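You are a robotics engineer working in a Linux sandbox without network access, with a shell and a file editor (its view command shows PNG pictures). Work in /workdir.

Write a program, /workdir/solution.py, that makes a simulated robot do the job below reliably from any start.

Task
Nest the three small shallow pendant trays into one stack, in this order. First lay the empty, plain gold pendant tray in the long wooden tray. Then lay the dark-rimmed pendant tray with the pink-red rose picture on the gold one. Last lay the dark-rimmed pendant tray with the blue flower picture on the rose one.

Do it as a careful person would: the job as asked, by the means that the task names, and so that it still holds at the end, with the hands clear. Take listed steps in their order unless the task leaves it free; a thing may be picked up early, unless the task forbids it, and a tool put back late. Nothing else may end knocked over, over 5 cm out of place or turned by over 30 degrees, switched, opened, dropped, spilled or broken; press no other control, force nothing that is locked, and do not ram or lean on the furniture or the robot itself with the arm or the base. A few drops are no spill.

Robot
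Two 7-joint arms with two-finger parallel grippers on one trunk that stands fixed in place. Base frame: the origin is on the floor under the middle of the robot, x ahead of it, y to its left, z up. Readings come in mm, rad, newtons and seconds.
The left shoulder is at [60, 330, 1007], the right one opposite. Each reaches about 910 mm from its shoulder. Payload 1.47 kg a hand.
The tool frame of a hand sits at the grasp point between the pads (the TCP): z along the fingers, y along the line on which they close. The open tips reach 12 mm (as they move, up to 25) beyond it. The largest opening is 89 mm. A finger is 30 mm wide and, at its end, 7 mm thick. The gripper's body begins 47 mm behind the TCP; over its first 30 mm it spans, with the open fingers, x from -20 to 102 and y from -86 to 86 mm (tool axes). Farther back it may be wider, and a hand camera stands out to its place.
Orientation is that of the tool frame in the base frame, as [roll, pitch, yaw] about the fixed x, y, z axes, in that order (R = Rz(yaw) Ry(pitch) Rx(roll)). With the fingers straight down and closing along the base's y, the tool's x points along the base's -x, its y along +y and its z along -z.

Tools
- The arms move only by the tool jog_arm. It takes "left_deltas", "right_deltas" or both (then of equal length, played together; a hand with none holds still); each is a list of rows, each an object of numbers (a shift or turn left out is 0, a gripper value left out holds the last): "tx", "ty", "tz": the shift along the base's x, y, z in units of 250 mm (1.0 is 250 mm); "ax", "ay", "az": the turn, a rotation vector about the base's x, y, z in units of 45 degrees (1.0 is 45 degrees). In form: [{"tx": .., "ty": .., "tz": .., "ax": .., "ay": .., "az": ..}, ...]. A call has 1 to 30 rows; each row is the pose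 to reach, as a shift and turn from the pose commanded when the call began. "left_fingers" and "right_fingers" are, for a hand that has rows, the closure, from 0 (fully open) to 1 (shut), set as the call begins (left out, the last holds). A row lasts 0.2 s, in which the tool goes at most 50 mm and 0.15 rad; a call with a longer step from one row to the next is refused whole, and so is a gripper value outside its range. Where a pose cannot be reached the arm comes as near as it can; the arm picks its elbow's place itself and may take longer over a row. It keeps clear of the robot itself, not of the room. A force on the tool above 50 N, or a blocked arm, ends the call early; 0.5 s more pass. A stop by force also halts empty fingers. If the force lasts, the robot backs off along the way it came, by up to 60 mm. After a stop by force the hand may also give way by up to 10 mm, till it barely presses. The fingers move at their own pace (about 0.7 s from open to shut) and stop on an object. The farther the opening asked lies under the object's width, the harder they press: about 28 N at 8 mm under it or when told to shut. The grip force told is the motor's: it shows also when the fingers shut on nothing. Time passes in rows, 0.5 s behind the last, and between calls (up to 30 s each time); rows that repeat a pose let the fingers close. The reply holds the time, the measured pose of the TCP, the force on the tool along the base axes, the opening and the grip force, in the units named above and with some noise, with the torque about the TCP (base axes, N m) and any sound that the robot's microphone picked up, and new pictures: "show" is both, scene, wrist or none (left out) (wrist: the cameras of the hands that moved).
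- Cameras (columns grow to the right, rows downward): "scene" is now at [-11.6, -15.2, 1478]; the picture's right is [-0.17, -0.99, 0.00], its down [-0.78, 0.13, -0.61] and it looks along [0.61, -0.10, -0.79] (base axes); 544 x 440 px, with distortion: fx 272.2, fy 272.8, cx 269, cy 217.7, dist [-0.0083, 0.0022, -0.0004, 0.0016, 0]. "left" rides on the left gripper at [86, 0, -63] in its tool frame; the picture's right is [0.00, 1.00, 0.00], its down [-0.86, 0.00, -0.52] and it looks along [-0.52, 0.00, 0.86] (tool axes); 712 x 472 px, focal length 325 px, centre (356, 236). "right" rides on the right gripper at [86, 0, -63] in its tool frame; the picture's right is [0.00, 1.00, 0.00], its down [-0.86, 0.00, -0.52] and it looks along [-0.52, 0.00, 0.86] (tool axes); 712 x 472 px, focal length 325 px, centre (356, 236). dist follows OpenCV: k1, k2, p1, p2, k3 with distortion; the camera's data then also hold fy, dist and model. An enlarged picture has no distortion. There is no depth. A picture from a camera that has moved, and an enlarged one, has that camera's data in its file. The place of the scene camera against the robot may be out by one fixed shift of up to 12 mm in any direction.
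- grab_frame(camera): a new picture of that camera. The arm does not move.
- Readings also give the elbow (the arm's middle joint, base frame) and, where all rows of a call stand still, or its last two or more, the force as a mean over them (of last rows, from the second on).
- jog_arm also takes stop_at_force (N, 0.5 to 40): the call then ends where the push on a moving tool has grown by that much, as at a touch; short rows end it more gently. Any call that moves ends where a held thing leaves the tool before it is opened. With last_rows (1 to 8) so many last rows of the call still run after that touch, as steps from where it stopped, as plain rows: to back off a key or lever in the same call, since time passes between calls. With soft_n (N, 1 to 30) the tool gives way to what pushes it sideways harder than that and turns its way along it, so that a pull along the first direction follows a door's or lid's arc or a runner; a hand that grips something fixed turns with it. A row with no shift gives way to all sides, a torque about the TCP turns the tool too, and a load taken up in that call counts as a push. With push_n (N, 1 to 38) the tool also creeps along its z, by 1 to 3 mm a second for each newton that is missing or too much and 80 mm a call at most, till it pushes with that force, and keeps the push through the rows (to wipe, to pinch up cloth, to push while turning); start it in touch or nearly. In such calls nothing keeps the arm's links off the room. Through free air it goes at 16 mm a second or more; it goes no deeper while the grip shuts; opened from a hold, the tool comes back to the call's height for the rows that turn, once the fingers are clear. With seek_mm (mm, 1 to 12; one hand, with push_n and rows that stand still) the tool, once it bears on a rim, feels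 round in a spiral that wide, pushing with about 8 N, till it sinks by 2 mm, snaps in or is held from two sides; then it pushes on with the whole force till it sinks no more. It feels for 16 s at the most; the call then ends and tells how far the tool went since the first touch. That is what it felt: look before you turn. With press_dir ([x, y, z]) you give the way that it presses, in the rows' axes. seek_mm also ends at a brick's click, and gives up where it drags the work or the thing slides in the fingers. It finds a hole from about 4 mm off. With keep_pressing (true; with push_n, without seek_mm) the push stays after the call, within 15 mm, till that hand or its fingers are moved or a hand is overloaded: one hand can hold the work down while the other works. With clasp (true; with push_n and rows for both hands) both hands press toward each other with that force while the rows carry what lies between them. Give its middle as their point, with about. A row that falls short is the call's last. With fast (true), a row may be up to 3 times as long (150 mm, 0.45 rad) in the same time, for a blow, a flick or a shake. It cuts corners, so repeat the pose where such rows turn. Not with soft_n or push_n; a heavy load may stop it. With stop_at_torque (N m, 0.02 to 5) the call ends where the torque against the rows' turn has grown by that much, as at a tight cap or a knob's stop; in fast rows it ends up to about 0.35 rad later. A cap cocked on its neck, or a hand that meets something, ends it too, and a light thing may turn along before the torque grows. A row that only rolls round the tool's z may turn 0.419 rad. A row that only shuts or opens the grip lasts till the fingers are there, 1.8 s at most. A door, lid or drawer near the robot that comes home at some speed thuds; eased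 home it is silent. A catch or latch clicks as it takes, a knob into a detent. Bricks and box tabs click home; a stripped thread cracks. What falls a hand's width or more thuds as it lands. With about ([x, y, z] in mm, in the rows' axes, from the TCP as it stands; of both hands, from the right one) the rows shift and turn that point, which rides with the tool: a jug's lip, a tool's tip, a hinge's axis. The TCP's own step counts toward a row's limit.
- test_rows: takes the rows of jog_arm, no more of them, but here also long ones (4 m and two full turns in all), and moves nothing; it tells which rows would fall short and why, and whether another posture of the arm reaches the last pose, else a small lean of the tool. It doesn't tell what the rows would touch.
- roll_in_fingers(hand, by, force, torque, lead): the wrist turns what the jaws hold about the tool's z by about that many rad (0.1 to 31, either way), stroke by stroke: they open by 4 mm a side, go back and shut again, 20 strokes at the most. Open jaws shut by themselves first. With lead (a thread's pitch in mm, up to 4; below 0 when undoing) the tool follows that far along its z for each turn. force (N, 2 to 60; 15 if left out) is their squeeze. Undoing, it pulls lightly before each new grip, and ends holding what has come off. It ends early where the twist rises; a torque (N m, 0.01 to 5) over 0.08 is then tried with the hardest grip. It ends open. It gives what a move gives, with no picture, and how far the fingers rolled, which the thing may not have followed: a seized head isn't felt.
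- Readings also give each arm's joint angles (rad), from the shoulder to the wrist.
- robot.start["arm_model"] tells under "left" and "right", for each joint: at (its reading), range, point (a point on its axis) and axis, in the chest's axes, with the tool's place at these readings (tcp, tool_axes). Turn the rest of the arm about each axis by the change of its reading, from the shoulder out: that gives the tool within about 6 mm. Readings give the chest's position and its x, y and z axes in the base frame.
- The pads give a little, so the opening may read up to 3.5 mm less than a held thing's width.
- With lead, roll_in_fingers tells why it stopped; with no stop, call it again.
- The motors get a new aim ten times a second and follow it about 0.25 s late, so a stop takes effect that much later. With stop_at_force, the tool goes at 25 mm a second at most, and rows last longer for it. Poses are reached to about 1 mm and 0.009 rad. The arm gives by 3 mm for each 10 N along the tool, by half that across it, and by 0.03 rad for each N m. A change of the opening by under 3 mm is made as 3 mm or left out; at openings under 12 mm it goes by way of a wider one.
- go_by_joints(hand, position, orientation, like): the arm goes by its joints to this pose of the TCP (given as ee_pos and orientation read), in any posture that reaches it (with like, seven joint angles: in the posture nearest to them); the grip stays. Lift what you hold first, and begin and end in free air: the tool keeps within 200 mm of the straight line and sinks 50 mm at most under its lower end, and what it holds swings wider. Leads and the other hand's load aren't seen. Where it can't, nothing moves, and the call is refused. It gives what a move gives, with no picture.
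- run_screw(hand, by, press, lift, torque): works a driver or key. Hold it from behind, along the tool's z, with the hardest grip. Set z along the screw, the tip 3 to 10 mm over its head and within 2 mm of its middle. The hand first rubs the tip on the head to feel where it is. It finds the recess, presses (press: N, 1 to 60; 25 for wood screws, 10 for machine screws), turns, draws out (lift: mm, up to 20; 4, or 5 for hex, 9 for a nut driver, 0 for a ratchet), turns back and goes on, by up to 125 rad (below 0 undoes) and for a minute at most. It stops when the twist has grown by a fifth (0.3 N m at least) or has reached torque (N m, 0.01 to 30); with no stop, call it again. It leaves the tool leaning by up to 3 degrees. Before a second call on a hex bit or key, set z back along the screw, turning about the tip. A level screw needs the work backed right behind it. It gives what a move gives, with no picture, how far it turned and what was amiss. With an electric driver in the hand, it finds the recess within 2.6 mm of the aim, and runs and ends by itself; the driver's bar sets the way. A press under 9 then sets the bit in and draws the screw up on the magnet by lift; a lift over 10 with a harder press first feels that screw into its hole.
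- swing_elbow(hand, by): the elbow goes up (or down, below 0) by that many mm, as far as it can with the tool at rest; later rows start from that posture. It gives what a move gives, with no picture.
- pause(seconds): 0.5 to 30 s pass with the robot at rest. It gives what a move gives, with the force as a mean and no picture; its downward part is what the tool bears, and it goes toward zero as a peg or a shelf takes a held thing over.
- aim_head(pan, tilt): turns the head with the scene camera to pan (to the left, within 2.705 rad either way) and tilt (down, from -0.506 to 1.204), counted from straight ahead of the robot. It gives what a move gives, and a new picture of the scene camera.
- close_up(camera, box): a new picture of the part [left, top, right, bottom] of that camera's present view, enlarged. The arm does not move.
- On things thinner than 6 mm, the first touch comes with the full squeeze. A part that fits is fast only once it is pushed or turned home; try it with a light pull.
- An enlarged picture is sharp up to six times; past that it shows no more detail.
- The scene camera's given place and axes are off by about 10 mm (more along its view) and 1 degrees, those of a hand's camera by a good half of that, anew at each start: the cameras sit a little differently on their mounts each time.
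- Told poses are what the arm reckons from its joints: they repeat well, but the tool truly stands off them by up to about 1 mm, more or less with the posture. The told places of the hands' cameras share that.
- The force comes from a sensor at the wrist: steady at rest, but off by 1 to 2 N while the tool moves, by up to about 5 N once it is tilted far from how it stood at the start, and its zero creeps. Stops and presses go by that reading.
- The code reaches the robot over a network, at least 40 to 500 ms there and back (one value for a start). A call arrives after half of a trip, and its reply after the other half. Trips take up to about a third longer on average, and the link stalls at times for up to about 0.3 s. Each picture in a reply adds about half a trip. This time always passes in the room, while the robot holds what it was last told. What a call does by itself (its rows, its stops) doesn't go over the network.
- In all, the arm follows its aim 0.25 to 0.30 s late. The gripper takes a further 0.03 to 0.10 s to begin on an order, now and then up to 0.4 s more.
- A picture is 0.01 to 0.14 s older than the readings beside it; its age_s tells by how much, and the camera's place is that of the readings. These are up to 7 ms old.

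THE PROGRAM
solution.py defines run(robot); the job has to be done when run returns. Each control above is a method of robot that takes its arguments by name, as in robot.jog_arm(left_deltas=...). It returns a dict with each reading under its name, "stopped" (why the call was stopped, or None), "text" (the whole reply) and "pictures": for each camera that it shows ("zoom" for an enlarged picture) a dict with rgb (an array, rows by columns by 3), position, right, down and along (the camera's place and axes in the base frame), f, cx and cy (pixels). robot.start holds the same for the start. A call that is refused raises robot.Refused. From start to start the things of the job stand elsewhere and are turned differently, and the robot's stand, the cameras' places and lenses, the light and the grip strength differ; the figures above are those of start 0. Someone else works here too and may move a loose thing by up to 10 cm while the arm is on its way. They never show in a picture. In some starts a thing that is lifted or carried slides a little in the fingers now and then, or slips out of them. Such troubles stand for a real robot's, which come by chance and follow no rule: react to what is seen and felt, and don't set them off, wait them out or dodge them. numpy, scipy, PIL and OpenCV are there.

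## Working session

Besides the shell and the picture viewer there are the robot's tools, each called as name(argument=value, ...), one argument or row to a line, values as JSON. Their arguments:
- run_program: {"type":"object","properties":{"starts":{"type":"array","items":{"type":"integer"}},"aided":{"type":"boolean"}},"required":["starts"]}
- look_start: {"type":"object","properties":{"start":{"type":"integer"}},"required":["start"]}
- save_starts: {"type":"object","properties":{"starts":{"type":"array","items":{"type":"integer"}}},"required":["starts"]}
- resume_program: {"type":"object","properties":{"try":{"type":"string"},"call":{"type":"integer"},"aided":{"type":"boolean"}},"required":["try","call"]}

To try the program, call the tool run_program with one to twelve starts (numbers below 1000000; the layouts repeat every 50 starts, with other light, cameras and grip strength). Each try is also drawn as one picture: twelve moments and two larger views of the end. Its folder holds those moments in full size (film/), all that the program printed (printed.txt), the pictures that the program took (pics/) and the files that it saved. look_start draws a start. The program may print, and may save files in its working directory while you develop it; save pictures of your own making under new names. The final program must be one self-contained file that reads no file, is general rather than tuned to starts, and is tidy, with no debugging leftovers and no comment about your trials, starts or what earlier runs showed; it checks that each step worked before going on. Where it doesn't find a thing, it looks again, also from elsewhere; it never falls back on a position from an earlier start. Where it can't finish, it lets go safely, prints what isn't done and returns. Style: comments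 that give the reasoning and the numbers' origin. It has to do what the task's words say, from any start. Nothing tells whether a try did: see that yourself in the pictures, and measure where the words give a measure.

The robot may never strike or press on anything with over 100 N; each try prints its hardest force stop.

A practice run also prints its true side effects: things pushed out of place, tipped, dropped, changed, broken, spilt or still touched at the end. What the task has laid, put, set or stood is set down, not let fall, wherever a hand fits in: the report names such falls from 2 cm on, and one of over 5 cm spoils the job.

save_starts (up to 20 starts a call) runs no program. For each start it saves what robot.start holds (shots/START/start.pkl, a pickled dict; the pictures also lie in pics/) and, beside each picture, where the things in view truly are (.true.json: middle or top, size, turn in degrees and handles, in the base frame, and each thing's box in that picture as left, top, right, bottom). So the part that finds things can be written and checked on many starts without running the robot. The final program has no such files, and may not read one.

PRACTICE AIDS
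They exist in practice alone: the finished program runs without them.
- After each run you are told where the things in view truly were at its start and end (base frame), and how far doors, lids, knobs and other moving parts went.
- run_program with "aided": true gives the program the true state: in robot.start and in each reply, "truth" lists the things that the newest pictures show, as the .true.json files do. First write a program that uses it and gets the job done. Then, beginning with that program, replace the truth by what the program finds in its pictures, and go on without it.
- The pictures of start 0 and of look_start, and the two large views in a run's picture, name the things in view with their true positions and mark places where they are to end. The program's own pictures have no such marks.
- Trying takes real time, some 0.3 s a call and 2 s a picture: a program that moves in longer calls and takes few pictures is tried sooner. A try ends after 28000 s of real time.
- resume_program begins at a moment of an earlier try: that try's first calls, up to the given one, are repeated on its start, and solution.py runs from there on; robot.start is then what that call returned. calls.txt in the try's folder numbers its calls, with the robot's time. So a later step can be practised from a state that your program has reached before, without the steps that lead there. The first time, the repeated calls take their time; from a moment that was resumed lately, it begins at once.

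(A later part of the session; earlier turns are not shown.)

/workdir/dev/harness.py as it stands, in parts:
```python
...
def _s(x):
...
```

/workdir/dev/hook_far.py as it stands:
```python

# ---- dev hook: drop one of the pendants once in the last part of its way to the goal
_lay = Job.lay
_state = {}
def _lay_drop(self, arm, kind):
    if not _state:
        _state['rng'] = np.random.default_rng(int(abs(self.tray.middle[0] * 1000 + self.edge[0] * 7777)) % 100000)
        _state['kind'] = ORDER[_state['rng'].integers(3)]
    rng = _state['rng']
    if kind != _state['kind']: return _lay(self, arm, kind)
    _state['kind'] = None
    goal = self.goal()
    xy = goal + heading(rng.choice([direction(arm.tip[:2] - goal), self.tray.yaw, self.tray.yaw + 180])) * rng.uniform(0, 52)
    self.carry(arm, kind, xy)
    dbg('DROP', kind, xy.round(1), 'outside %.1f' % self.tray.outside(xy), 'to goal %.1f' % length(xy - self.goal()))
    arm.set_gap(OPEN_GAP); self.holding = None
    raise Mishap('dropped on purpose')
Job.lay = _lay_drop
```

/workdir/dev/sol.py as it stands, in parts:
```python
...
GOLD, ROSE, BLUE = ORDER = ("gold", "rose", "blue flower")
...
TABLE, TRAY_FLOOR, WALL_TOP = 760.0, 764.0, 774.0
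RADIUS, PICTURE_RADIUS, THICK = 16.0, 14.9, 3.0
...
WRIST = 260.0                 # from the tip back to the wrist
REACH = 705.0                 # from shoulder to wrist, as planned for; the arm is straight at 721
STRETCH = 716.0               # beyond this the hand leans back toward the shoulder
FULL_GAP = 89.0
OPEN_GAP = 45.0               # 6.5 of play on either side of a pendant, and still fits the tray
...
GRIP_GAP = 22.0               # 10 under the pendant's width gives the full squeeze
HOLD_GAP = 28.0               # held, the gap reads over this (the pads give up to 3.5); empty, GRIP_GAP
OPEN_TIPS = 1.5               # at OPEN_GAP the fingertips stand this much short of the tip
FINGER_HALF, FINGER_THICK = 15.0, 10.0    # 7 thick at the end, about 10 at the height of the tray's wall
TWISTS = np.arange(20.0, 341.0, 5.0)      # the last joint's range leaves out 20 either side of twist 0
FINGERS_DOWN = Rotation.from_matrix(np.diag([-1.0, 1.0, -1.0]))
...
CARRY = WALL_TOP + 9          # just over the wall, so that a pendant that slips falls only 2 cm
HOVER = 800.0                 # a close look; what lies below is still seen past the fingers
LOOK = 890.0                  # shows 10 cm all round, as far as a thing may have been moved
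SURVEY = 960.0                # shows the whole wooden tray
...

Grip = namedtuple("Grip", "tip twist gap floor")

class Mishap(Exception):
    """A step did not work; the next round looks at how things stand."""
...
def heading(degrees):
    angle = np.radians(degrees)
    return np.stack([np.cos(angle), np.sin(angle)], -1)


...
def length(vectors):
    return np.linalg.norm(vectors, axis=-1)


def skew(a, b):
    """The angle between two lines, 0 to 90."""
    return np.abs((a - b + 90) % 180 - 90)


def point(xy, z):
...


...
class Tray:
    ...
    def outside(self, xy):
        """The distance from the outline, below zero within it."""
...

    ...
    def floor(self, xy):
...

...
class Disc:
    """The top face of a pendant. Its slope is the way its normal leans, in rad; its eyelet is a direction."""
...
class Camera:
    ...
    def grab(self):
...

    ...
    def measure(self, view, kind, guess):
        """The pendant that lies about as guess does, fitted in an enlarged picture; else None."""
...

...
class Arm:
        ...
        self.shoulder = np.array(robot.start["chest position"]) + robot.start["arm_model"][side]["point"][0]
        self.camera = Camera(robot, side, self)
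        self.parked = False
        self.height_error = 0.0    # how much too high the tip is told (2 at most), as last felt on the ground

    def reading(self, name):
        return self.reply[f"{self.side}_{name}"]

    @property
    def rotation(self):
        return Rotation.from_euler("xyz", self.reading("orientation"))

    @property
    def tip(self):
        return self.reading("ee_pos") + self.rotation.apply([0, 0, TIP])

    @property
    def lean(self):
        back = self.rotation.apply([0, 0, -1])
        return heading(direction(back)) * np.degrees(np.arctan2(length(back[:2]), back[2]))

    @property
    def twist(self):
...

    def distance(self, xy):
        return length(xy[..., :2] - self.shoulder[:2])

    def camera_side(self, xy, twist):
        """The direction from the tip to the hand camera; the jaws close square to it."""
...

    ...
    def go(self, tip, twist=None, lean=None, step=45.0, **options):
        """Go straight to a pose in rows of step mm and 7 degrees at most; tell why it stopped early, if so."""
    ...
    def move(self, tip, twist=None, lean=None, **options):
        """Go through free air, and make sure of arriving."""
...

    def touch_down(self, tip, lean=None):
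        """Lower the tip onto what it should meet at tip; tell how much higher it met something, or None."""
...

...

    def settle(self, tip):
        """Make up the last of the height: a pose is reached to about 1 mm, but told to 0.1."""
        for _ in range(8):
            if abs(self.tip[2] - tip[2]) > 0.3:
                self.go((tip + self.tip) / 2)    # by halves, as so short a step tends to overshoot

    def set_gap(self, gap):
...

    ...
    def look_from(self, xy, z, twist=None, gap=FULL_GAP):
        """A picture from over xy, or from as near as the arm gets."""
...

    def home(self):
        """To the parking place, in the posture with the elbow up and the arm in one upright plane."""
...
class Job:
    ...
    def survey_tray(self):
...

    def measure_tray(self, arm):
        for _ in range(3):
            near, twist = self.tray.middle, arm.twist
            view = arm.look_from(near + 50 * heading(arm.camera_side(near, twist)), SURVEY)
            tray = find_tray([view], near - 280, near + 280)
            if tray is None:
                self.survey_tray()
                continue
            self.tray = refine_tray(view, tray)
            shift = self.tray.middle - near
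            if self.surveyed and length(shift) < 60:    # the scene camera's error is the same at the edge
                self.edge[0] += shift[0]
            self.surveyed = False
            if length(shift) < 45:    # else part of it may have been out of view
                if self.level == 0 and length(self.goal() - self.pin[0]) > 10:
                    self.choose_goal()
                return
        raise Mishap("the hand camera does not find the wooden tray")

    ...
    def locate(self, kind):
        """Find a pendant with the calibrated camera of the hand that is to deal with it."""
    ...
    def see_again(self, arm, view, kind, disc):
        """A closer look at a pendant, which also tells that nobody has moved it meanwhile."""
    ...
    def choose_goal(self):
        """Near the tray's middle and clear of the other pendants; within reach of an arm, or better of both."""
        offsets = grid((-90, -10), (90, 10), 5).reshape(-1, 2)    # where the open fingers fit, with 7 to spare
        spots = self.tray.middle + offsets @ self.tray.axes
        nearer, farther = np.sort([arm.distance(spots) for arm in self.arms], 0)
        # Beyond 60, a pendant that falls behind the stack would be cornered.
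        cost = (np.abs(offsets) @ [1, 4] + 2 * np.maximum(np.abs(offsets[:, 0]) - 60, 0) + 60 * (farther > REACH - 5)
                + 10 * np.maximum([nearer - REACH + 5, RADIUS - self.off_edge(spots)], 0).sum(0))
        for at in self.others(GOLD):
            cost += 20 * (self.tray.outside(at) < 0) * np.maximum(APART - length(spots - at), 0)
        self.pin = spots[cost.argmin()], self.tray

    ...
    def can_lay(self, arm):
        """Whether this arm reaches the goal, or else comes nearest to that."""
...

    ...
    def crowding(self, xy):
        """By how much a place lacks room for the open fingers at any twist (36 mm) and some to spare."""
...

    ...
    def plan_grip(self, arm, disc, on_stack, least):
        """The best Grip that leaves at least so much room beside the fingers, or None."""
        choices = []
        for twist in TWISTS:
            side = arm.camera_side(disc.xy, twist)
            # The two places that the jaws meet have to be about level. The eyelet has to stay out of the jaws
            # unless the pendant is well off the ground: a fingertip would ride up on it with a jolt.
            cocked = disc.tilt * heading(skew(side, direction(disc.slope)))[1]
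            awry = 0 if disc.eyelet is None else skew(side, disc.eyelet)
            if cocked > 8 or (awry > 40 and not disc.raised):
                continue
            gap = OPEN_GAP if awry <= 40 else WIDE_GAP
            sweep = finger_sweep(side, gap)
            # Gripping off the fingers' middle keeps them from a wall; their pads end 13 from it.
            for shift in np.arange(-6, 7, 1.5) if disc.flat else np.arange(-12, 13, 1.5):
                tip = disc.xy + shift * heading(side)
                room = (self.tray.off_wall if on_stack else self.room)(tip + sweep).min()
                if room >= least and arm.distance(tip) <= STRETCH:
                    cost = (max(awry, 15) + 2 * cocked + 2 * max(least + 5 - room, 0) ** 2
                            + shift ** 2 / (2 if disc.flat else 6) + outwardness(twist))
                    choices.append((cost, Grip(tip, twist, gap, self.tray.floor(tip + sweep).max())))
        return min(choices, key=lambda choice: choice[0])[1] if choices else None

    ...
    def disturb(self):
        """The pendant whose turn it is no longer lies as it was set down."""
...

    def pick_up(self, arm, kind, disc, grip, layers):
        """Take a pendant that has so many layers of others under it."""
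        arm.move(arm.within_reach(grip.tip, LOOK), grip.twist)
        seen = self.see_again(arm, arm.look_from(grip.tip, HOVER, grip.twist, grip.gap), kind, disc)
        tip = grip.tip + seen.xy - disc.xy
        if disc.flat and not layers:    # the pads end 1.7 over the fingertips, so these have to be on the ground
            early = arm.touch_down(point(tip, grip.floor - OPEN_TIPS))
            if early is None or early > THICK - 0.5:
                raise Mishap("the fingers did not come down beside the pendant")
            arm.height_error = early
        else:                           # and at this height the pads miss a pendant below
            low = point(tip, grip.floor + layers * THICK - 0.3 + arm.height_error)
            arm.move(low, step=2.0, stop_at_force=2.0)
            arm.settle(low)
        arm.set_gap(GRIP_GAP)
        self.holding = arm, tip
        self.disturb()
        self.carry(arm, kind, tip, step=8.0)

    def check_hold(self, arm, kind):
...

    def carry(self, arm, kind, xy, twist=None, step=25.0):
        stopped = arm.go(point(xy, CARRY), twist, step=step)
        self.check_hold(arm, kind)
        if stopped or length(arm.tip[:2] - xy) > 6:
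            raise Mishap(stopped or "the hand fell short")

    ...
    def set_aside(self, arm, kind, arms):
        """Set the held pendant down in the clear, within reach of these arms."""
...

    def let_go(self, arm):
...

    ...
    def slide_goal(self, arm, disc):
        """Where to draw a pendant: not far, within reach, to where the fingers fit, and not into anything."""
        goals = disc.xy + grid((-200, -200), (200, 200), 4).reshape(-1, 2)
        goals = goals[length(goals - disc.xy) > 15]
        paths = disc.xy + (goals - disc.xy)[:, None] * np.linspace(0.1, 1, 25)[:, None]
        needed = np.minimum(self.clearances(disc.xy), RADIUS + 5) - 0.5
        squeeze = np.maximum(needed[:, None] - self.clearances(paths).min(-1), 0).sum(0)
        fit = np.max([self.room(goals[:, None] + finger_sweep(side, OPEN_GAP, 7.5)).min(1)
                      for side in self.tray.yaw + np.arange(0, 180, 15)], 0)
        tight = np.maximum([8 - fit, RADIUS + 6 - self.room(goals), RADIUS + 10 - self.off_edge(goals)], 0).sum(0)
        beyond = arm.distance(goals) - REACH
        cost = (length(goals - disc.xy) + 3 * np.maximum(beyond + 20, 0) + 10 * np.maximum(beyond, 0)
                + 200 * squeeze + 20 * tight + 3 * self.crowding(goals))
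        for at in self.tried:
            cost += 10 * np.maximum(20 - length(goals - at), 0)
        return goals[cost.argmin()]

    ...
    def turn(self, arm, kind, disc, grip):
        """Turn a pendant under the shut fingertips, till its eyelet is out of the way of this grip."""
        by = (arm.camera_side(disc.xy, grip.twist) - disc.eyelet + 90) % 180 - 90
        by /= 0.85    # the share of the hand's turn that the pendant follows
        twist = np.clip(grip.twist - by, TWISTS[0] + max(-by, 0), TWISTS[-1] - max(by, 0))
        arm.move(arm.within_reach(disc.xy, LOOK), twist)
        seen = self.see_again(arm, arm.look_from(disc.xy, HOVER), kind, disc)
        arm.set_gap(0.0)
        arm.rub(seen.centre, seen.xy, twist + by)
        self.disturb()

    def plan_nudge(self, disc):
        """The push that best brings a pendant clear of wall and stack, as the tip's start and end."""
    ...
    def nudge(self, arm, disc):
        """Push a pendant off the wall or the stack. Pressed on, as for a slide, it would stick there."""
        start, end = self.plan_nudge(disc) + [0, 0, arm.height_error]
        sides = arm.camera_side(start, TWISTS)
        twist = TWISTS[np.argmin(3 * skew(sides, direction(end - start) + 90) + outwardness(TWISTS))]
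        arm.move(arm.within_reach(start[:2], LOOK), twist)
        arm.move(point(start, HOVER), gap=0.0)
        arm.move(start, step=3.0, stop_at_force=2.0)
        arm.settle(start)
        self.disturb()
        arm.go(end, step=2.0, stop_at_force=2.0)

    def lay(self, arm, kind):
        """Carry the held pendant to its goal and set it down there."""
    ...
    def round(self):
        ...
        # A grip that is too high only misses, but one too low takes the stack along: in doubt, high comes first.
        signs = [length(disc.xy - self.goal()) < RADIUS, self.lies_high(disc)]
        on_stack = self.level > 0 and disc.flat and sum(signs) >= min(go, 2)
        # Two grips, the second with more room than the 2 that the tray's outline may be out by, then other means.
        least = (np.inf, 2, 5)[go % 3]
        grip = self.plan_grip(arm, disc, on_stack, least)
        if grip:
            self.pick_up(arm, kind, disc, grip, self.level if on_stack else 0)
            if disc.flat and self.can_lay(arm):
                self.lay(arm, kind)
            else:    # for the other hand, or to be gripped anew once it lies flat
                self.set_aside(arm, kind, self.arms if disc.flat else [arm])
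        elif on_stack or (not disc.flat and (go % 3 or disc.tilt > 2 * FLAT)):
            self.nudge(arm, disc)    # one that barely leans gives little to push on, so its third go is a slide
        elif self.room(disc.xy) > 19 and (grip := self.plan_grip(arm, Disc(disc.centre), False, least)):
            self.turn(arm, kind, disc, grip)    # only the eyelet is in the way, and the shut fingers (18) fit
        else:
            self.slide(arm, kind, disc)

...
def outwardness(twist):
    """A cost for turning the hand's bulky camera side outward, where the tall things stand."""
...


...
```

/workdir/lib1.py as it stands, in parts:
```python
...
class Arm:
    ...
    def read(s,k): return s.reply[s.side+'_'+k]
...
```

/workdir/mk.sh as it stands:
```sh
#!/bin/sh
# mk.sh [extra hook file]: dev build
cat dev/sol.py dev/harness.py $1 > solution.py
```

run_program(
  starts=[20,70,120,170,220,270],
  aided=true,
)

```text
start 20: the program ran to its end; ended at 1548 s after 1002 calls; force stops 0; side effects: none; picture: runs/033_start20/film.png
truly, at the start (base frame, mm): empty pendant tray middle [677.0, -106.0, 761.0], turned 136.0 degrees; work tray top [779.0, -18.0, 764.0], turned -89.0 degrees; rose pendant middle [595.0, 65.0, 761.0], turned -58.0 degrees; bluebell pendant middle [829.0, -192.0, 761.0], turned -176.0 degrees; wooden work tray middle [779.0, -18.0, 767.0], turned -89.0 degrees; flat glue brush middle [908.0, -285.0, 764.0], turned 73.0 degrees
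truly, at the end (base frame, mm): empty pendant tray middle [749.0, -65.0, 765.0], turned 164.0 degrees; work tray top [763.0, 5.0, 764.0], turned -94.0 degrees; rose pendant middle [783.0, -93.0, 765.0], turned -156.0 degrees; bluebell pendant middle [829.0, -192.0, 761.0], turned -176.0 degrees
truly, parts that move: punch drawer slides from 0 (shut) to 135 (open) mm: 0 at the start, 0 to 0 on the way, 0 at the end; punch lever turns from -18 (shut) to 8 (open) degrees: -18 at the start, -18 to -18 on the way, -18 at the end; punch ram slides from -18 (shut) to 8 (open) mm: -17.6 at the start, -17.6 to -17.6 on the way, -17.6 at the end
Looking again: the rose pendant is not in the fingers
Looking again: stopped in row 12 (right hand): the force on the tool changed by as much as was asked; the commanded pose now lies on the row's line, as far along as the tool got
Looking again: stopped in row 12 (right hand): the force on the tool changed by as much as was asked; the commanded pose now lies on the row's line, as far along as the tool got
Looking again: stopped in row 13 (right hand): the force on the tool changed by as much as was asked; the commanded pose now lies on the row's line, as far along as the tool got
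Looking again: stopped in row 13 (right hand): the force on the tool changed by as much as was asked; the commanded pose now lies on the row's line, as far along as the tool got
Looking again: the rose pendant is not in the fingers
Looking again: the rose pendant is not in the fingers
Not finished: too many steps went wrong. Still to be laid: rose, blue flower.

start 70: the program ran to its end; ended at 1574 s after 939 calls; force stops 0; side effects: none; picture: runs/033_start70/film.png
truly, at the start (base frame, mm): empty pendant tray middle [677.0, -106.0, 761.0], turned 136.0 degrees; work tray top [779.0, -18.0, 764.0], turned -89.0 degrees; rose pendant middle [595.0, 65.0, 761.0], turned -58.0 degrees; bluebell pendant middle [829.0, -192.0, 761.0], turned -176.0 degrees
truly, at the end (base frame, mm): empty pendant tray middle [745.0, -110.0, 765.0], turned 168.0 degrees; work tray top [758.0, -36.0, 764.0], turned -95.0 degrees; rose pendant middle [745.0, -107.0, 768.0], turned 155.0 degrees; bluebell pendant middle [719.0, -133.0, 765.0], turned -106.0 degrees
truly, parts that move: heat tool switch slides from 0 (shut) to 10 (open) mm: 0 at the start, 0 to 0 on the way, 0 at the end
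Looking again: dropped on purpose
Looking again: stopped in row 12 (right hand): the force on the tool changed by as much as was asked; the commanded pose now lies on the row's line, as far along as the tool got
Looking again: stopped in row 13 (right hand): the force on the tool changed by as much as was asked; the commanded pose now lies on the row's line, as far along as the tool got
Looking again: stopped in row 12 (right hand): the force on the tool changed by as much as was asked; the commanded pose now lies on the row's line, as far along as the tool got
Looking again: stopped in row 13 (right hand): the force on the tool changed by as much as was asked; the commanded pose now lies on the row's line, as far along as the tool got
Looking again: stopped in row 12 (right hand): the force on the tool changed by as much as was asked; the commanded pose now lies on the row's line, as far along as the tool got
Not finished: too many steps went wrong. Still to be laid: blue flower.

start 120: the program ran to its end; ended at 781 s after 436 calls; force stops 0; side effects: none; picture: runs/033_start120/film.png
truly, at the start (base frame, mm): empty pendant tray middle [677.0, -106.0, 761.0], turned 136.0 degrees; work tray top [779.0, -18.0, 764.0], turned -89.0 degrees; rose pendant middle [595.0, 65.0, 761.0], turned -58.0 degrees; bluebell pendant middle [829.0, -192.0, 761.0], turned -176.0 degrees; flat glue brush middle [908.0, -285.0, 764.0], turned 73.0 degrees; wooden work tray middle [779.0, -18.0, 767.0], turned -89.0 degrees; felt-faced presser middle [980.0, -335.0, 792.0], turned -90.0 degrees
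truly, at the end (base frame, mm): empty pendant tray middle [764.0, 23.0, 765.0], turned -176.0 degrees; work tray top [776.0, 18.0, 764.0], turned -88.0 degrees; rose pendant middle [750.0, 62.0, 765.0], turned -19.0 degrees; bluebell pendant middle [747.0, 72.0, 769.0], turned -171.0 degrees
truly, parts that move: punch drawer slides from 0 (shut) to 135 (open) mm: 0 at the start, 0 to 0 on the way, 0 at the end; punch lever turns from -18 (shut) to 8 (open) degrees: -18 at the start, -18 to -18 on the way, -18 at the end; punch ram slides from -18 (shut) to 8 (open) mm: -17.6 at the start, -17.6 to -17.6 on the way, -17.6 at the end
Looking again: the gold pendant is not where it was seen
Looking again: dropped on purpose
Looking again: stopped in row 12 (left hand): the force on the tool changed by as much as was asked; the commanded pose now lies on the row's line, as far along as the tool got
Looking again: stopped in row 12 (left hand): the force on the tool changed by as much as was asked; the commanded pose now lies on the row's line, as far along as the tool got
Looking again: stopped in row 14 (left hand): the force on the tool changed by as much as was asked; the commanded pose now lies on the row's line, as far along as the tool got
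Looking again: stopped in row 13 (left hand): the force on the tool changed by as much as was asked; the commanded pose now lies on the row's line, as far along as the tool got
Looking again: stopped in row 14 (left hand): the force on the tool changed by as much as was asked; the commanded pose now lies on the row's line, as far along as the tool got
Looking again: stopped in row 14 (left hand): the force on the tool changed by as much as was asked; the commanded pose now lies on the row's line, as far along as the tool got
Not finished: the blue flower pendant cannot be got from where it lies. Still to be laid: blue flower.

start 170: the program ran to its end; ended at 748 s after 516 calls; force stops 0; side effects: none; picture: runs/033_start170/film.png
truly, at the start (base frame, mm): empty pendant tray middle [677.0, -106.0, 761.0], turned 136.0 degrees; work tray top [779.0, -18.0, 764.0], turned -89.0 degrees; rose pendant middle [595.0, 65.0, 761.0], turned -58.0 degrees; bluebell pendant middle [829.0, -192.0, 761.0], turned -176.0 degrees
truly, at the end (base frame, mm): empty pendant tray middle [747.0, -112.0, 765.0], turned 42.0 degrees; work tray top [765.0, -27.0, 764.0], turned -94.0 degrees; rose pendant middle [752.0, -119.0, 768.0], turned -158.0 degrees; bluebell pendant middle [751.0, -120.0, 771.0], turned -163.0 degrees
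truly, parts that move: punch drawer slides from 0 (shut) to 135 (open) mm: 0 at the start, 0 to 0 on the way, 0 at the end
Looking again: dropped on purpose
The three pendant trays are nested in the wooden tray.

start 220: the program ran to its end; ended at 1825 s after 1239 calls; force stops 0; side effects: none; picture: runs/033_start220/film.png
truly, at the start (base frame, mm): empty pendant tray middle [677.0, -106.0, 761.0], turned 136.0 degrees; work tray top [779.0, -18.0, 764.0], turned -89.0 degrees; rose pendant middle [595.0, 65.0, 761.0], turned -58.0 degrees; bluebell pendant middle [829.0, -192.0, 761.0], turned -176.0 degrees; wooden work tray middle [779.0, -18.0, 767.0], turned -89.0 degrees
truly, at the end (base frame, mm): empty pendant tray middle [771.0, -151.0, 765.0], turned 153.0 degrees; work tray top [785.0, -47.0, 764.0], turned -92.0 degrees; rose pendant middle [595.0, 65.0, 761.0], turned -58.0 degrees; bluebell pendant middle [829.0, -203.0, 761.0], turned -172.0 degrees
truly, parts that move: punch drawer slides from 0 (shut) to 135 (open) mm: 0 at the start, 0 to 0 on the way, 0 at the end; punch lever turns from -18 (shut) to 8 (open) degrees: -18 at the start, -18 to -18 on the way, -18 at the end
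Looking again: dropped on purpose
Not finished: too many steps went wrong. Still to be laid: gold, rose, blue flower.

start 270: the program ran to its end; ended at 371 s after 246 calls; force stops 0; side effects: none; picture: runs/033_start270/film.png
truly, at the start (base frame, mm): empty pendant tray middle [677.0, -106.0, 761.0], turned 136.0 degrees; work tray top [779.0, -18.0, 764.0], turned -89.0 degrees; rose pendant middle [595.0, 65.0, 761.0], turned -58.0 degrees; bluebell pendant middle [829.0, -192.0, 761.0], turned -176.0 degrees; wooden work tray middle [779.0, -18.0, 767.0], turned -89.0 degrees; flat glue brush middle [908.0, -285.0, 764.0], turned 73.0 degrees; navy backing disc middle [912.0, -91.0, 761.0], turned -90.0 degrees; felt-faced presser middle [980.0, -335.0, 792.0], turned -90.0 degrees
truly, at the end (base frame, mm): empty pendant tray middle [759.0, -109.0, 765.0], turned 16.0 degrees; work tray top [770.0, -51.0, 764.0], turned -90.0 degrees; rose pendant middle [760.0, -116.0, 768.0], turned -173.0 degrees; bluebell pendant middle [760.0, -105.0, 771.0], turned 1.0 degrees
truly, parts that move: punch drawer slides from 0 (shut) to 135 (open) mm: 0 at the start, 0 to 0 on the way, 0 at the end
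Looking again: dropped on purpose
Looking again: the gold pendant is not in the fingers
The three pendant trays are nested in the wooden tray.
```

```bash
cd /workdir && cat > dev/hook_lg.py <<'E'

# ---- dev hook: leaning grip experiment
def _do(self):
    for arm in self.arms: arm.home()
    self.survey_tray(); self.choose_goal()
    kind = ROSE; self.level = 0
    for angle, shift in [(a, s) for a in (4, 8, 12, 16, 22) for s in (6, 9, 11, 13)]:
        try:
            arm, disc = self.locate(kind)
            sides = arm.camera_side(disc.xy, TWISTS)
            twist = TWISTS[np.argmin(skew(sides, disc.eyelet) + outwardness(TWISTS) / 5)]
            toward = heading(arm.camera_side(disc.xy, twist))
            if toward @ (arm.shoulder[:2] - disc.xy) < 0: toward = -toward
            lean = angle * toward
            cos, sin = heading(angle)
            tip = disc.xy - shift * cos * toward
            arm.move(point(tip, LOOK), twist)
            arm.move(point(tip, HOVER + 5), lean=lean, gap=OPEN_GAP)
            seen = self.see_again(arm, arm.camera.grab(), kind, disc)
            tip = tip + seen.xy - disc.xy
            early = arm.touch_down(point(tip, TABLE - OPEN_TIPS + 15 * sin), lean)
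            arm.set_gap(GRIP_GAP); g0 = arm.reading('finger_gap'); f0 = arm.reading('force')[2]
            arm.go(point(tip, CARRY), lean=lean, step=8.0); g1 = arm.reading('finger_gap')
            held = arm.camera.measure(arm.camera.grab(), kind, Disc(point(seen.xy, arm.tip[2])))
            if g1 > HOLD_GAP:
                arm.go(point(tip + [0, 40], CARRY), lean=lean, step=25.0); arm.go(point(tip, CARRY), lean=lean, step=25.0)
            g2 = arm.reading('finger_gap')
            e2 = arm.touch_down(point(tip, TABLE + 15 * sin), lean) if g2 > HOLD_GAP else None
            print('a%d s%d' % (angle, shift), 'tw', twist, 'td', _s(early), 'F', f0, 'gaps', g0, g1, g2, 'held', held and '%.1f t%.0f' % ((held.xy - arm.tip[:2]) @ toward, held.tilt), 'low', _s(e2))
            self.let_go(arm)
        except Mishap as m: print(angle, shift, m)
Job.do = _do
E
./mk.sh dev/hook_lg.py
```

```text
(no output)
```

run_program(
  starts=[24,9],
  aided=true,
)

```text
start 24: the program ran to its end; ended at 369 s after 355 calls; force stops 0; side effects: none; picture: runs/034_start24/film.png
truly, at the start (base frame, mm): empty pendant tray middle [493.0, -372.0, 761.0], turned 97.0 degrees; work tray top [646.0, 44.0, 764.0], turned -59.0 degrees; rose pendant middle [490.0, 253.0, 761.0], turned -27.0 degrees; bluebell pendant middle [559.0, -347.0, 761.0], turned -74.0 degrees; wooden work tray middle [646.0, 44.0, 767.0], turned -59.0 degrees; flat glue brush middle [808.0, -285.0, 764.0], turned 73.0 degrees; ochre-inked charm middle [811.0, 47.0, 764.0], turned -52.0 degrees
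truly, at the end (base frame, mm): empty pendant tray middle [493.0, -372.0, 761.0], turned 97.0 degrees; work tray top [646.0, 44.0, 764.0], turned -59.0 degrees; rose pendant middle [524.0, 260.0, 761.0], turned -31.0 degrees; bluebell pendant middle [559.0, -347.0, 761.0], turned -74.0 degrees; kraft price tag middle [752.0, 710.0, 760.0], turned -90.0 degrees; kraft price tag middle [755.0, 795.0, 760.0], turned -90.0 degrees; heat tool switch middle [830.0, -555.0, 814.0], slid to 0.0 (shut 0.0, open 10.0); plywood round middle [810.0, 590.0, 761.0], turned -50.0 degrees
truly, parts that move: heat tool switch slides from 0 (shut) to 10 (open) mm: 0 at the start, 0 to 0 on the way, 0 at the end; punch drawer slides from 0 (shut) to 135 (open) mm: 0 at the start, 0 to 0 on the way, 0 at the end; punch lever turns from -18 (shut) to 8 (open) degrees: -18 at the start, -18 to -18 on the way, -18 at the end; punch ram slides from -18 (shut) to 8 (open) mm: -17.6 at the start, -17.6 to -17.6 on the way, -17.6 at the end
a4 s6 tw 75.0 td 0.1 F 2.5 gaps 32.0 32.0 32.0 held 6.4 t1 low 6.1
a4 s9 tw 70.0 td -0.1 F 3.2 gaps 32.0 32.0 32.0 held 11.0 t1 low 0.0
a4 s11 tw 70.0 td 0.2 F 3.3 gaps 32.0 32.0 32.0 held 11.0 t0 low -0.1
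a4 s13 tw 70.0 td 0.2 F 2.4 gaps 32.0 32.0 32.0 held 14.1 t0 low 0.1
a8 s6 tw 70.0 td 0.2 F 7.2 gaps 22.8 21.6 21.6 held None low None
a8 s9 tw 75.0 td 0.1 F 7.3 gaps 22.3 22.1 22.1 held None low None
a8 s11 tw 75.0 td 0.0 F 4.2 gaps 31.5 31.5 31.5 held 10.4 t1 low 0.2
a8 s13 tw 75.0 td 0.5 F 3.2 gaps 31.5 31.5 31.5 held 13.4 t0 low 0.3
a12 s6 tw 75.0 td 0.0 F 6.6 gaps 23.7 22.3 22.3 held None low None
a12 s9 tw 75.0 td 0.3 F 7.7 gaps 22.8 22.1 22.1 held None low None
a12 s11 tw 75.0 td 0.5 F 7.2 gaps 22.8 22.1 22.1 held None low None
a12 s13 tw 75.0 td 0.5 F 2.9 gaps 31.5 31.5 31.5 held 12.3 t1 low 0.3
a16 s6 tw 65.0 td 0.5 F 6.4 gaps 22.8 21.6 21.6 held None low None
a16 s9 tw 65.0 td 0.5 F 7.0 gaps 23.2 22.3 22.3 held None low None
a16 s11 tw 70.0 td 0.2 F 7.0 gaps 23.2 22.3 22.3 held None low None
a16 s13 tw 70.0 td 0.2 F 4.3 gaps 31.3 31.3 31.3 held 11.4 t1 low 0.5
a22 s6 tw 65.0 td 0.6 F 4.4 gaps 23.2 21.6 21.6 held None low None
a22 s9 tw 70.0 td 0.6 F 5.7 gaps 23.9 22.3 22.3 held None low None
a22 s11 tw 70.0 td 0.6 F 6.0 gaps 22.8 21.6 21.6 held None low None
a22 s13 tw 70.0 td 0.6 F 5.7 gaps 22.3 22.1 22.1 held None low None
The three pendant trays are nested in the wooden tray.

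start 9: the program ran to its end; ended at 354 s after 358 calls; force stops 0; side effects: none; picture: runs/034_start9/film.png
truly, at the start (base frame, mm): empty pendant tray middle [685.0, -313.0, 761.0], turned 154.0 degrees; work tray top [576.0, 27.0, 764.0], turned 97.0 degrees; rose pendant middle [593.0, 379.0, 761.0], turned -6.0 degrees; bluebell pendant middle [615.0, -237.0, 761.0], turned -102.0 degrees; wooden work tray middle [576.0, 27.0, 767.0], turned 97.0 degrees
truly, at the end (base frame, mm): empty pendant tray middle [685.0, -313.0, 761.0], turned 154.0 degrees; work tray top [576.0, 27.0, 764.0], turned 97.0 degrees; rose pendant middle [670.0, 410.0, 761.0], turned 58.0 degrees; bluebell pendant middle [615.0, -237.0, 761.0], turned -102.0 degrees; kraft price tag middle [752.0, 710.0, 760.0], turned -90.0 degrees; kraft price tag middle [755.0, 795.0, 760.0], turned -90.0 degrees; heat tool switch middle [830.0, -555.0, 814.0], slid to 0.0 (shut 0.0, open 10.0); plywood round middle [810.0, 590.0, 761.0], turned -50.0 degrees
truly, parts that move: heat tool switch slides from 0 (shut) to 10 (open) mm: 0 at the start, 0 to 0 on the way, 0 at the end; punch drawer slides from 0 (shut) to 135 (open) mm: 0 at the start, 0 to 0 on the way, 0 at the end; punch lever turns from -18 (shut) to 8 (open) degrees: -18 at the start, -18 to -18 on the way, -18 at the end; punch ram slides from -18 (shut) to 8 (open) mm: -17.6 at the start, -17.6 to -17.6 on the way, -17.6 at the end
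a4 s6 tw 80.0 td 0.4 F 3.3 gaps 22.2 22.2 22.2 held None low None
a4 s9 tw 75.0 td 0.6 F 2.4 gaps 32.0 32.0 21.4 held 7.9 t1 low None
a4 s11 tw 280.0 td 0.5 F 2.4 gaps 32.0 32.0 32.0 held 10.6 t1 low 0.2
a4 s13 tw 280.0 td 0.5 F 2.0 gaps 32.0 32.0 32.0 held 13.0 t0 low 0.3
a8 s6 tw 280.0 td 0.4 F 5.8 gaps 21.4 21.8 21.8 held None low None
a8 s9 tw 280.0 td 0.7 F 2.4 gaps 32.0 21.8 21.8 held 8.5 t1 low None
a8 s11 tw 280.0 td 0.5 F 2.4 gaps 32.0 32.0 32.0 held 12.8 t0 low 15.6
a8 s13 tw 300.0 td 0.9 F 2.2 gaps 31.6 31.6 31.6 held 13.9 t0 low 0.5
a12 s6 tw 300.0 td 0.7 F 6.5 gaps 21.8 21.8 21.8 held None low None
a12 s9 tw 305.0 td 0.6 F 5.8 gaps 21.4 21.4 21.4 held None low None
a12 s11 tw 305.0 td 0.4 F 2.1 gaps 32.0 32.0 21.8 held -16.7 t0 low None
a12 s13 tw 310.0 td 0.5 F 2.2 gaps 32.0 32.0 32.0 held 14.9 t0 low 0.3
a16 s6 tw 310.0 td 0.6 F 0.9 gaps 21.4 21.4 21.4 held None low None
a16 s9 tw 310.0 td 0.6 F 4.7 gaps 21.8 21.4 21.4 held None low None
a16 s11 tw 310.0 td 0.6 F 2.3 gaps 32.0 32.0 32.0 held 11.8 t0 low 5.7
a16 s13 tw 315.0 td 0.7 F 2.2 gaps 31.6 31.6 31.6 held 13.9 t1 low 0.2
a22 s6 tw 320.0 td 0.8 F 4.9 gaps 22.2 22.2 22.2 held None low None
a22 s9 tw 320.0 td 0.8 F 4.4 gaps 21.8 21.8 21.8 held None low None
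a22 s11 tw 320.0 td 0.8 F 5.5 gaps 21.4 21.4 21.4 held None low None
a22 s13 tw 320.0 td 0.7 F 6.2 gaps 22.2 22.2 22.2 held None low None
The three pendant trays are nested in the wooden tray.
```

```bash
cd /workdir && python b2.py 033_start120 | cut -c1-130 | head -24; python b2.py 033_start20 | cut -c1-130 | head -24;  python b2.py 033_start170 | cut -c1-130 | head -12; grep -c 'surve' runs/033_start20/debug.txt; grep -A4 -m2 '#97 ' runs/032_start20/debug.txt | cut -c1-150
```

```text
===== 033_start120
 surve
 calib#24 r e 681,-102 t0 z763 e226 T779,-18,-89 pick_0 td0.2 lay low772,-103 td2.4
#42 r e 773,-104 t0 z767 e270 T779,-18,-89 !gold is not where it was see
#53 r e 767,-10 t0 z767 e274 T779,-18,-89 laid=True
 calib#76 l r 592,62 t0 z763 e32 T779,-18,-89 pick_0 td0.0 lay low767,-10 td3.4
#98 l r 768,-12 t0 z770 e86 T778,-18,-89 laid=True
#109 r b 830,-188 t0 z763 e274 T778,-18,-89 slide >734,-208 td-0.8
#124 r b 761,-202 t0 z763 e276 T778,-18,-89 surve pick_0 td0.2 DROP
 surve#174 l b 766,-8 t0 z773 e294 T778,-18,-89 nudge h770.5
#192 l b 763,25 t7 z774 e296 T778,-18,-89 nudge h764.5 !"stopped in row 12 left hand
#202 l b 764,25 t6 z774 e296 T778,-18,-89 nudge h764.5 !"stopped in row 12 left hand
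#211 l b 763,25 t6 z774 e296 T778,-18,-89 slide >751,69 td-1.2
#225 l b 758,49 t6 z773 e295 T775,1,-89 nudge h764.5
#235 l b 746,56 t0 z770 e280 T774,1,-89 slide >746,88 td-2.3
#249 l b 747,67 t0 z770 e280 T775,12,-89 slide >747,99 td-1.2
#263 l b 748,76 t9 z774 e279 T776,19,-88 nudge h764.5
#273 l b 748,76 t9 z774 e279 T776,19,-88 surve nudge h764.5
#295 l b 748,76 t9 z774 e279 T776,18,-88 surve nudge h764.5 !"stopped in row 14 left hand
#315 l b 748,75 t9 z774 e279 T776,18,-88 surve nudge h764.5 !"stopped in row 13 left hand
#335 l b 748,76 t9 z774 e279 T776,18,-88 surve nudge h764.5
#356 l b 748,75 t9 z774 e279 T776,18,-88 surve nudge h764.5 !"stopped in row 14 left hand
#376 l b 748,75 t9 z774 e279 T776,18,-88 surve nudge h764.5
#398 l b 747,75 t9 z774 e279 T776,18,-88 surve nudge h764.5 !"stopped in row 14 left hand
===== 033_start20
 surve
 calib#22 r e 680,-101 t0 z763 e226 T779,-18,-89 pick_0 td0.3 lay low771,-90 td3.2
#40 r e 770,-91 t1 z767 e258 T779,-18,-89 laid=True
#48 r r 592,65 t0 z763 e32 T779,-18,-89 pick_0 td0.6
#64 r r 773,-80 t0 z770 e13 T779,-18,-89 nudge h767.5
#74 r r 772,-77 t2 z770 e12 T779,-18,-89 surve nudge h767.5
#97 r r 780,-61 t6 z771 e13 T779,-18,-89 nudge h764.5 !"stopped in row 12 right han
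#107 r r 780,-61 t6 z771 e13 T779,-18,-89 nudge h764.5 !"stopped in row 12 right han
#116 r r 780,-60 t6 z771 e13 T779,-18,-89 slide >756,-28 td-0.2
#130 r r 767,-46 t7 z771 e11 T770,-5,-92 nudge h764.5 !"stopped in row 13 right han
#139 r r 767,-47 t3 z771 e11 T770,-5,-92 surve slide >743,-15 td0.1
#165 r r 757,-35 t6 z771 e11 T762,5,-94 nudge h764.5 !"stopped in row 13 right han
#174 r r 758,-35 t4 z771 e11 T762,5,-94 surve nudge h764.5
#198 r r 763,-34 t0 z767 e15 T762,5,-94 slide >735,-2 td0.6
#212 r r 734,0 t1 z767 e15 T762,5,-94 slide >734,-24 td0.3
#226 r r 734,-25 t0 z767 e15 T762,5,-94 slide >734,-9 td0.3
#240 r r 735,-7 t1 z767 e15 T762,5,-94 slide >731,-27 td0.3
#254 r r 731,-29 t0 z767 e15 T762,5,-94 slide >735,-5 td0.4
#268 r r 736,-3 t1 z767 e16 T762,5,-94 slide >736,21 td-0.1
 calib#299 l r 738,20 t0 z767 e16 T762,5,-94 slide >746,100 td-0.5
#313 l r 745,99 t0 z767 e15 T762,5,-94 slide >741,83 td-1.0
#327 l r 742,84 t0 z767 e15 T762,5,-94 slide >742,100 td-1.1
#341 l r 742,102 t0 z767 e15 T762,5,-94 pick_0 td2.3 !rose is not in fingers
===== 033_start170
 surve
 calib#24 r e 679,-102 t0 z763 e226 T779,-18,-89 pick_0 td-0.5 DROP
#40 r e 742,-91 t20 z782 e220 T779,-18,-89 nudge h764.5
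#53 r e 748,-83 t2 z767 e227 T779,-18,-89 slide >752,-107 td-0.9
#67 r e 752,-102 t0 z767 e227 T779,-18,-89 slide >752,-122 td-1.9
#81 r e 753,-120 t0 z767 e227 T779,-18,-89 slide >761,-104 td-1.7
#95 r e 761,-106 t0 z767 e227 T779,-18,-89 slide >769,-126 td-1.7
#109 r e 768,-122 t2 z767 e227 T779,-18,-89 slide >760,-94 td-1.6
#123 r e 761,-98 t0 z767 e227 T779,-18,-89 slide >753,-74 td-1.7
#137 r e 755,-77 t0 z767 e228 T779,-18,-89 slide >767,-89 td-1.8
#151 r e 766,-88 t1 z767 e228 T779,-18,-89 surve slide >754,-64 td-1.8
24
      #97 r t136 1 [ 738.7 -203.9  890.5] F [-0.1, -0.2, 0.1] gap 88.8 q [0.0, 0.9, 0.4, 0.8, -0.3, 1.4, 0.1] 
     measure (view, blue flower, Disc([ 784.7 -195.7  764. ] tilt 0.0 eye None)) -> Disc([ 782.3 -195.6  762.8] tilt 1.2 eye 276.0) #99
   locate  -> (right, Disc([ 782.3 -195.6  762.8] tilt 1.2 eye 276.0)) obst ([770.3 -87.6]) TRUE empt [771.4 -92.2] z767 t0 e250; tray [779.0, -18.0, 
>> measure_tray (right)
      #100 r t139 4 [674.9 -57.9 959.6] F [0.4, -0.3, -0.4] gap 88.8 q [0.2, 0.9, 0.5, 0.8, -0.3, 1.5, 0.1] 
```

```bash
cd /workdir && cp dev/sol.py dev/sol_v7.py && python - <<'E'
p='dev/sol.py'; s=open(p).read()
def rep(a,b):
    global s
    assert s.count(a)==1,(s.count(a),a)
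    s=s.replace(a,b)
rep('''TWISTS = np.arange(20.0''','''PAD_END = 13.0                # off the fingers' middle; the farthest that a pendant is still held firmly
GRIP_LEANS = (4, 8, 12, 16)   # with more lean, even the low end of a pad passes over a pendant
TWISTS = np.arange(20.0''')
rep('''"tip twist gap floor"''','''"tip twist lean gap floor"''')
rep('''    def distance(self, xy):
''','''    @property
    def tip_clearance(self):
        """The told height of the tip over the ground at which the low corner of the fingers' end touches."""
        return self.height_error + np.abs(self.rotation.as_matrix()[2, :2]) @ [FINGER_HALF, 7]

    def distance(self, xy):
''')
rep('''            near, twist = self.tray.middle, arm.twist
            view = arm.look_from(near + 50 * heading(arm.camera_side(near, twist)), SURVEY)
''','''            # The camera looks across the hand, so a far tray shows only while it is on the shoulder's side.
            near, twist = self.tray.middle, arm.twist
            if arm.distance(near) > REACH:
                twist = min(twist, 40) if twist < 180 else max(twist, 320)
            view = arm.look_from(near + 50 * heading(arm.camera_side(near, twist)), SURVEY, twist)
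''')
rep('''2 * np.maximum(np.abs(offsets[:, 0]) - 60, 0)''','''3 * np.maximum(np.abs(offsets[:, 0]) - 60, 0)''')
rep('''        choices = []
        for twist in TWISTS:
''','''        # Gripping off the fingers' middle keeps them from a wall. A pendant that the tray keeps from being drawn
        # within reach is taken by a leaning hand, with the low end of the pads.
        stances = [(shift, 0) for shift in (np.arange(-6, 7, 1.5) if disc.flat else np.arange(-12, 13, 1.5))]
        if arm.distance(disc.xy) > REACH and self.tray.outside(disc.xy) < 2 * RADIUS:
            stances += [(-way * PAD_END, way * angle) for angle in GRIP_LEANS for way in (-1, 1)]
        choices = []
        for twist in TWISTS:
''')
rep('''            # Gripping off the fingers' middle keeps them from a wall; their pads end 13 from it.
            for shift in np.arange(-6, 7, 1.5) if disc.flat else np.arange(-12, 13, 1.5):
                tip = disc.xy + shift * heading(side)
                room = (self.tray.off_wall if on_stack else self.room)(tip + sweep).min()
                if room >= least and arm.distance(tip) <= STRETCH:
                    cost = (max(awry, 15) + 2 * cocked + 2 * max(least + 5 - room, 0) ** 2
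                            + shift ** 2 / (2 if disc.flat else 6) + outwardness(twist))
                    choices.append((cost, Grip(tip, twist, gap, self.tray.floor(tip + sweep).max())))
''','''            for shift, angle in stances:
                tip, lean = disc.xy + shift * heading(side), angle * heading(side)
                room = (self.tray.off_wall if on_stack else self.room)(tip + sweep).min()
                if room >= least and arm.distance(tip + WRIST * np.radians(lean)) <= STRETCH:
                    cost = (max(awry, 15) + 2 * cocked + 2 * max(least + 5 - room, 0) ** 2
                            + shift ** 2 / (2 if disc.flat else 6) + 3 * abs(angle) + outwardness(twist))
                    choices.append((cost, Grip(tip, twist, lean, gap, self.tray.floor(tip + sweep).max())))
''')
rep('''        seen = self.see_again(arm, arm.look_from(grip.tip, HOVER, grip.twist, grip.gap), kind, disc)
        tip = grip.tip + seen.xy - disc.xy
        if disc.flat and not layers:    # the pads end 1.7 over the fingertips, so these have to be on the ground
            early = arm.touch_down(point(tip, grip.floor - OPEN_TIPS))
            if early is None or early > THICK - 0.5:
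                raise Mishap("the fingers did not come down beside the pendant")
            arm.height_error = early
        else:                           # and at this height the pads miss a pendant below
            low = point(tip, grip.floor + layers * THICK - 0.3 + arm.height_error)
            arm.move(low, step=2.0, stop_at_force=2.0)
            arm.settle(low)
        arm.set_gap(GRIP_GAP)
        self.holding = arm, tip
        self.disturb()
        self.carry(arm, kind, tip, step=8.0)
''','''        arm.move(point(grip.tip, HOVER), lean=grip.lean, gap=grip.gap)
        tip = grip.tip + self.see_again(arm, arm.camera.grab(), kind, disc).xy - disc.xy
        if disc.flat and not layers:    # the pads end 1.7 over the fingertips, so these have to be on the ground
            early = arm.touch_down(point(tip, grip.floor + arm.corner_drop - OPEN_TIPS), grip.lean)
            if early is None or early > THICK - 0.5:
                raise Mishap("the fingers did not come down beside the pendant")
            arm.height_error = early
        else:                           # and at this height the pads miss a pendant below
            arm.sink(point(tip, grip.floor + layers * THICK - 0.3), grip.lean)
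        arm.set_gap(GRIP_GAP)
        self.holding = arm, tip
        self.disturb()
        arm.go(point(tip, CARRY), lean=grip.lean, step=8.0)
        self.check_hold(arm, kind)
''')
rep('''    def tip_clearance(self):
        """The told height of the tip over the ground at which the low corner of the fingers' end touches."""
        return self.height_error + np.abs''','''    def corner_drop(self):
        """How far the low corner of the fingers' end lies under the tip."""
        return np.abs''')
rep('''    def settle(self, tip):
        """Make up the last of the height: a pose is reached to about 1 mm, but told to 0.1."""
        for _ in range(8):
            if abs(self.tip[2] - tip[2]) > 0.3:
                self.go((tip + self.tip) / 2)    # by halves, as so short a step tends to overshoot
''','''    def sink(self, place, lean=None):
        """Gently down, till the fingers' end is at exactly this height; tell the height of the tip for that."""
        tip = place + [0, 0, self.corner_drop + self.height_error]
        self.move(tip, lean=lean, step=2.0, stop_at_force=2.0)
        for _ in range(8):    # a pose is reached to about 1 mm, but told to 0.1
            if abs(self.tip[2] - tip[2]) > 0.3:
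                self.go((tip + self.tip) / 2, lean=lean)    # by halves, as so short a step tends to overshoot
        return tip[2]
''')
rep('''        start, end = self.plan_nudge(disc) + [0, 0, arm.height_error]
''','''        start, end = self.plan_nudge(disc)
''')
rep('''        arm.move(start, step=3.0, stop_at_force=2.0)
        arm.settle(start)
        self.disturb()
        arm.go(end, step=2.0, stop_at_force=2.0)
''','''        height = arm.sink(start)
        self.disturb()
        arm.go(point(end, height), step=2.0, stop_at_force=2.0)
''')
rep('''        beyond = arm.distance(goals) - REACH
        cost = (length(goals - disc.xy) + 3 * np.maximum(beyond + 20, 0) + 10 * np.maximum(beyond, 0)
                + 200 * squeeze + 20 * tight + 3 * self.crowding(goals))
''','''        beyond = arm.distance(goals) - REACH
        too_far = np.maximum(beyond - 45 * (self.tray.outside(goals) < 0), 0)    # a leaning grip gains 45
        cost = (length(goals - disc.xy) + 3 * np.maximum(beyond + 20, 0) + 10 * too_far
                + 200 * squeeze + 20 * tight + 3 * self.crowding(goals))
''')
rep('''        seen = self.see_again(arm, arm.look_from(disc.xy, HOVER), kind, disc)
        arm.set_gap(0.0)
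''','''        arm.move(point(disc.xy, HOVER), gap=FULL_GAP)
        seen = self.see_again(arm, arm.camera.grab(), kind, disc)
        arm.set_gap(0.0)
''')
rep('''            if disc.flat and self.can_lay(arm):
                self.lay(arm, kind)
            else:    # for the other hand, or to be gripped anew once it lies flat
                self.set_aside(arm, kind, self.arms if disc.flat else [arm])
''','''            if not disc.flat or grip.lean.any():    # it hangs askew, and is gripped anew once it lies flat
                self.set_aside(arm, kind, [arm])
            elif self.can_lay(arm):
                self.lay(arm, kind)
            else:                                   # for the other hand
                self.set_aside(arm, kind, self.arms)
''')
open(p,'w').write(s)
E
awk 'length>120{print FILENAME": "FNR}' dev/sol.py; grep -n 'def put_back' -A10 dev/sol.py; ./mk.sh dev/hook_far.py
```

```text
915:    def put_back(self):
916-        """After a mishap: set a pendant that is still held down where it came from."""
917-        if self.holding:
918-            arm, xy = self.holding
919-            arm.rise(CARRY)
920-            arm.go(point(xy, CARRY), step=25.0)
921-            self.last_seen[ORDER[self.level]] = arm.tip[:2]
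922-            arm.touch_down(point(arm.tip, self.tray.floor(xy)))
923-            self.let_go(arm)
924-
925-    def slide_goal(self, arm, disc):
```

```bash
cd /workdir && python - <<'E'
p='dev/sol.py'; s=open(p).read()
def rep(a,b):
    global s
    assert s.count(a)==1,(s.count(a),a)
    s=s.replace(a,b)
rep('''        arm.go(point(tip, CARRY), lean=grip.lean, step=8.0)
        self.check_hold(arm, kind)
''','''        self.carry(arm, kind, tip, lean=grip.lean, step=8.0)
''')
rep('''    def carry(self, arm, kind, xy, twist=None, step=25.0):
        stopped = arm.go(point(xy, CARRY), twist, step=step)
''','''    def carry(self, arm, kind, xy, twist=None, lean=None, step=25.0):
        stopped = arm.go(point(xy, CARRY), twist, lean, step)
''')
open(p,'w').write(s)
E
./mk.sh dev/hook_far.py
```

```text
(no output)
```

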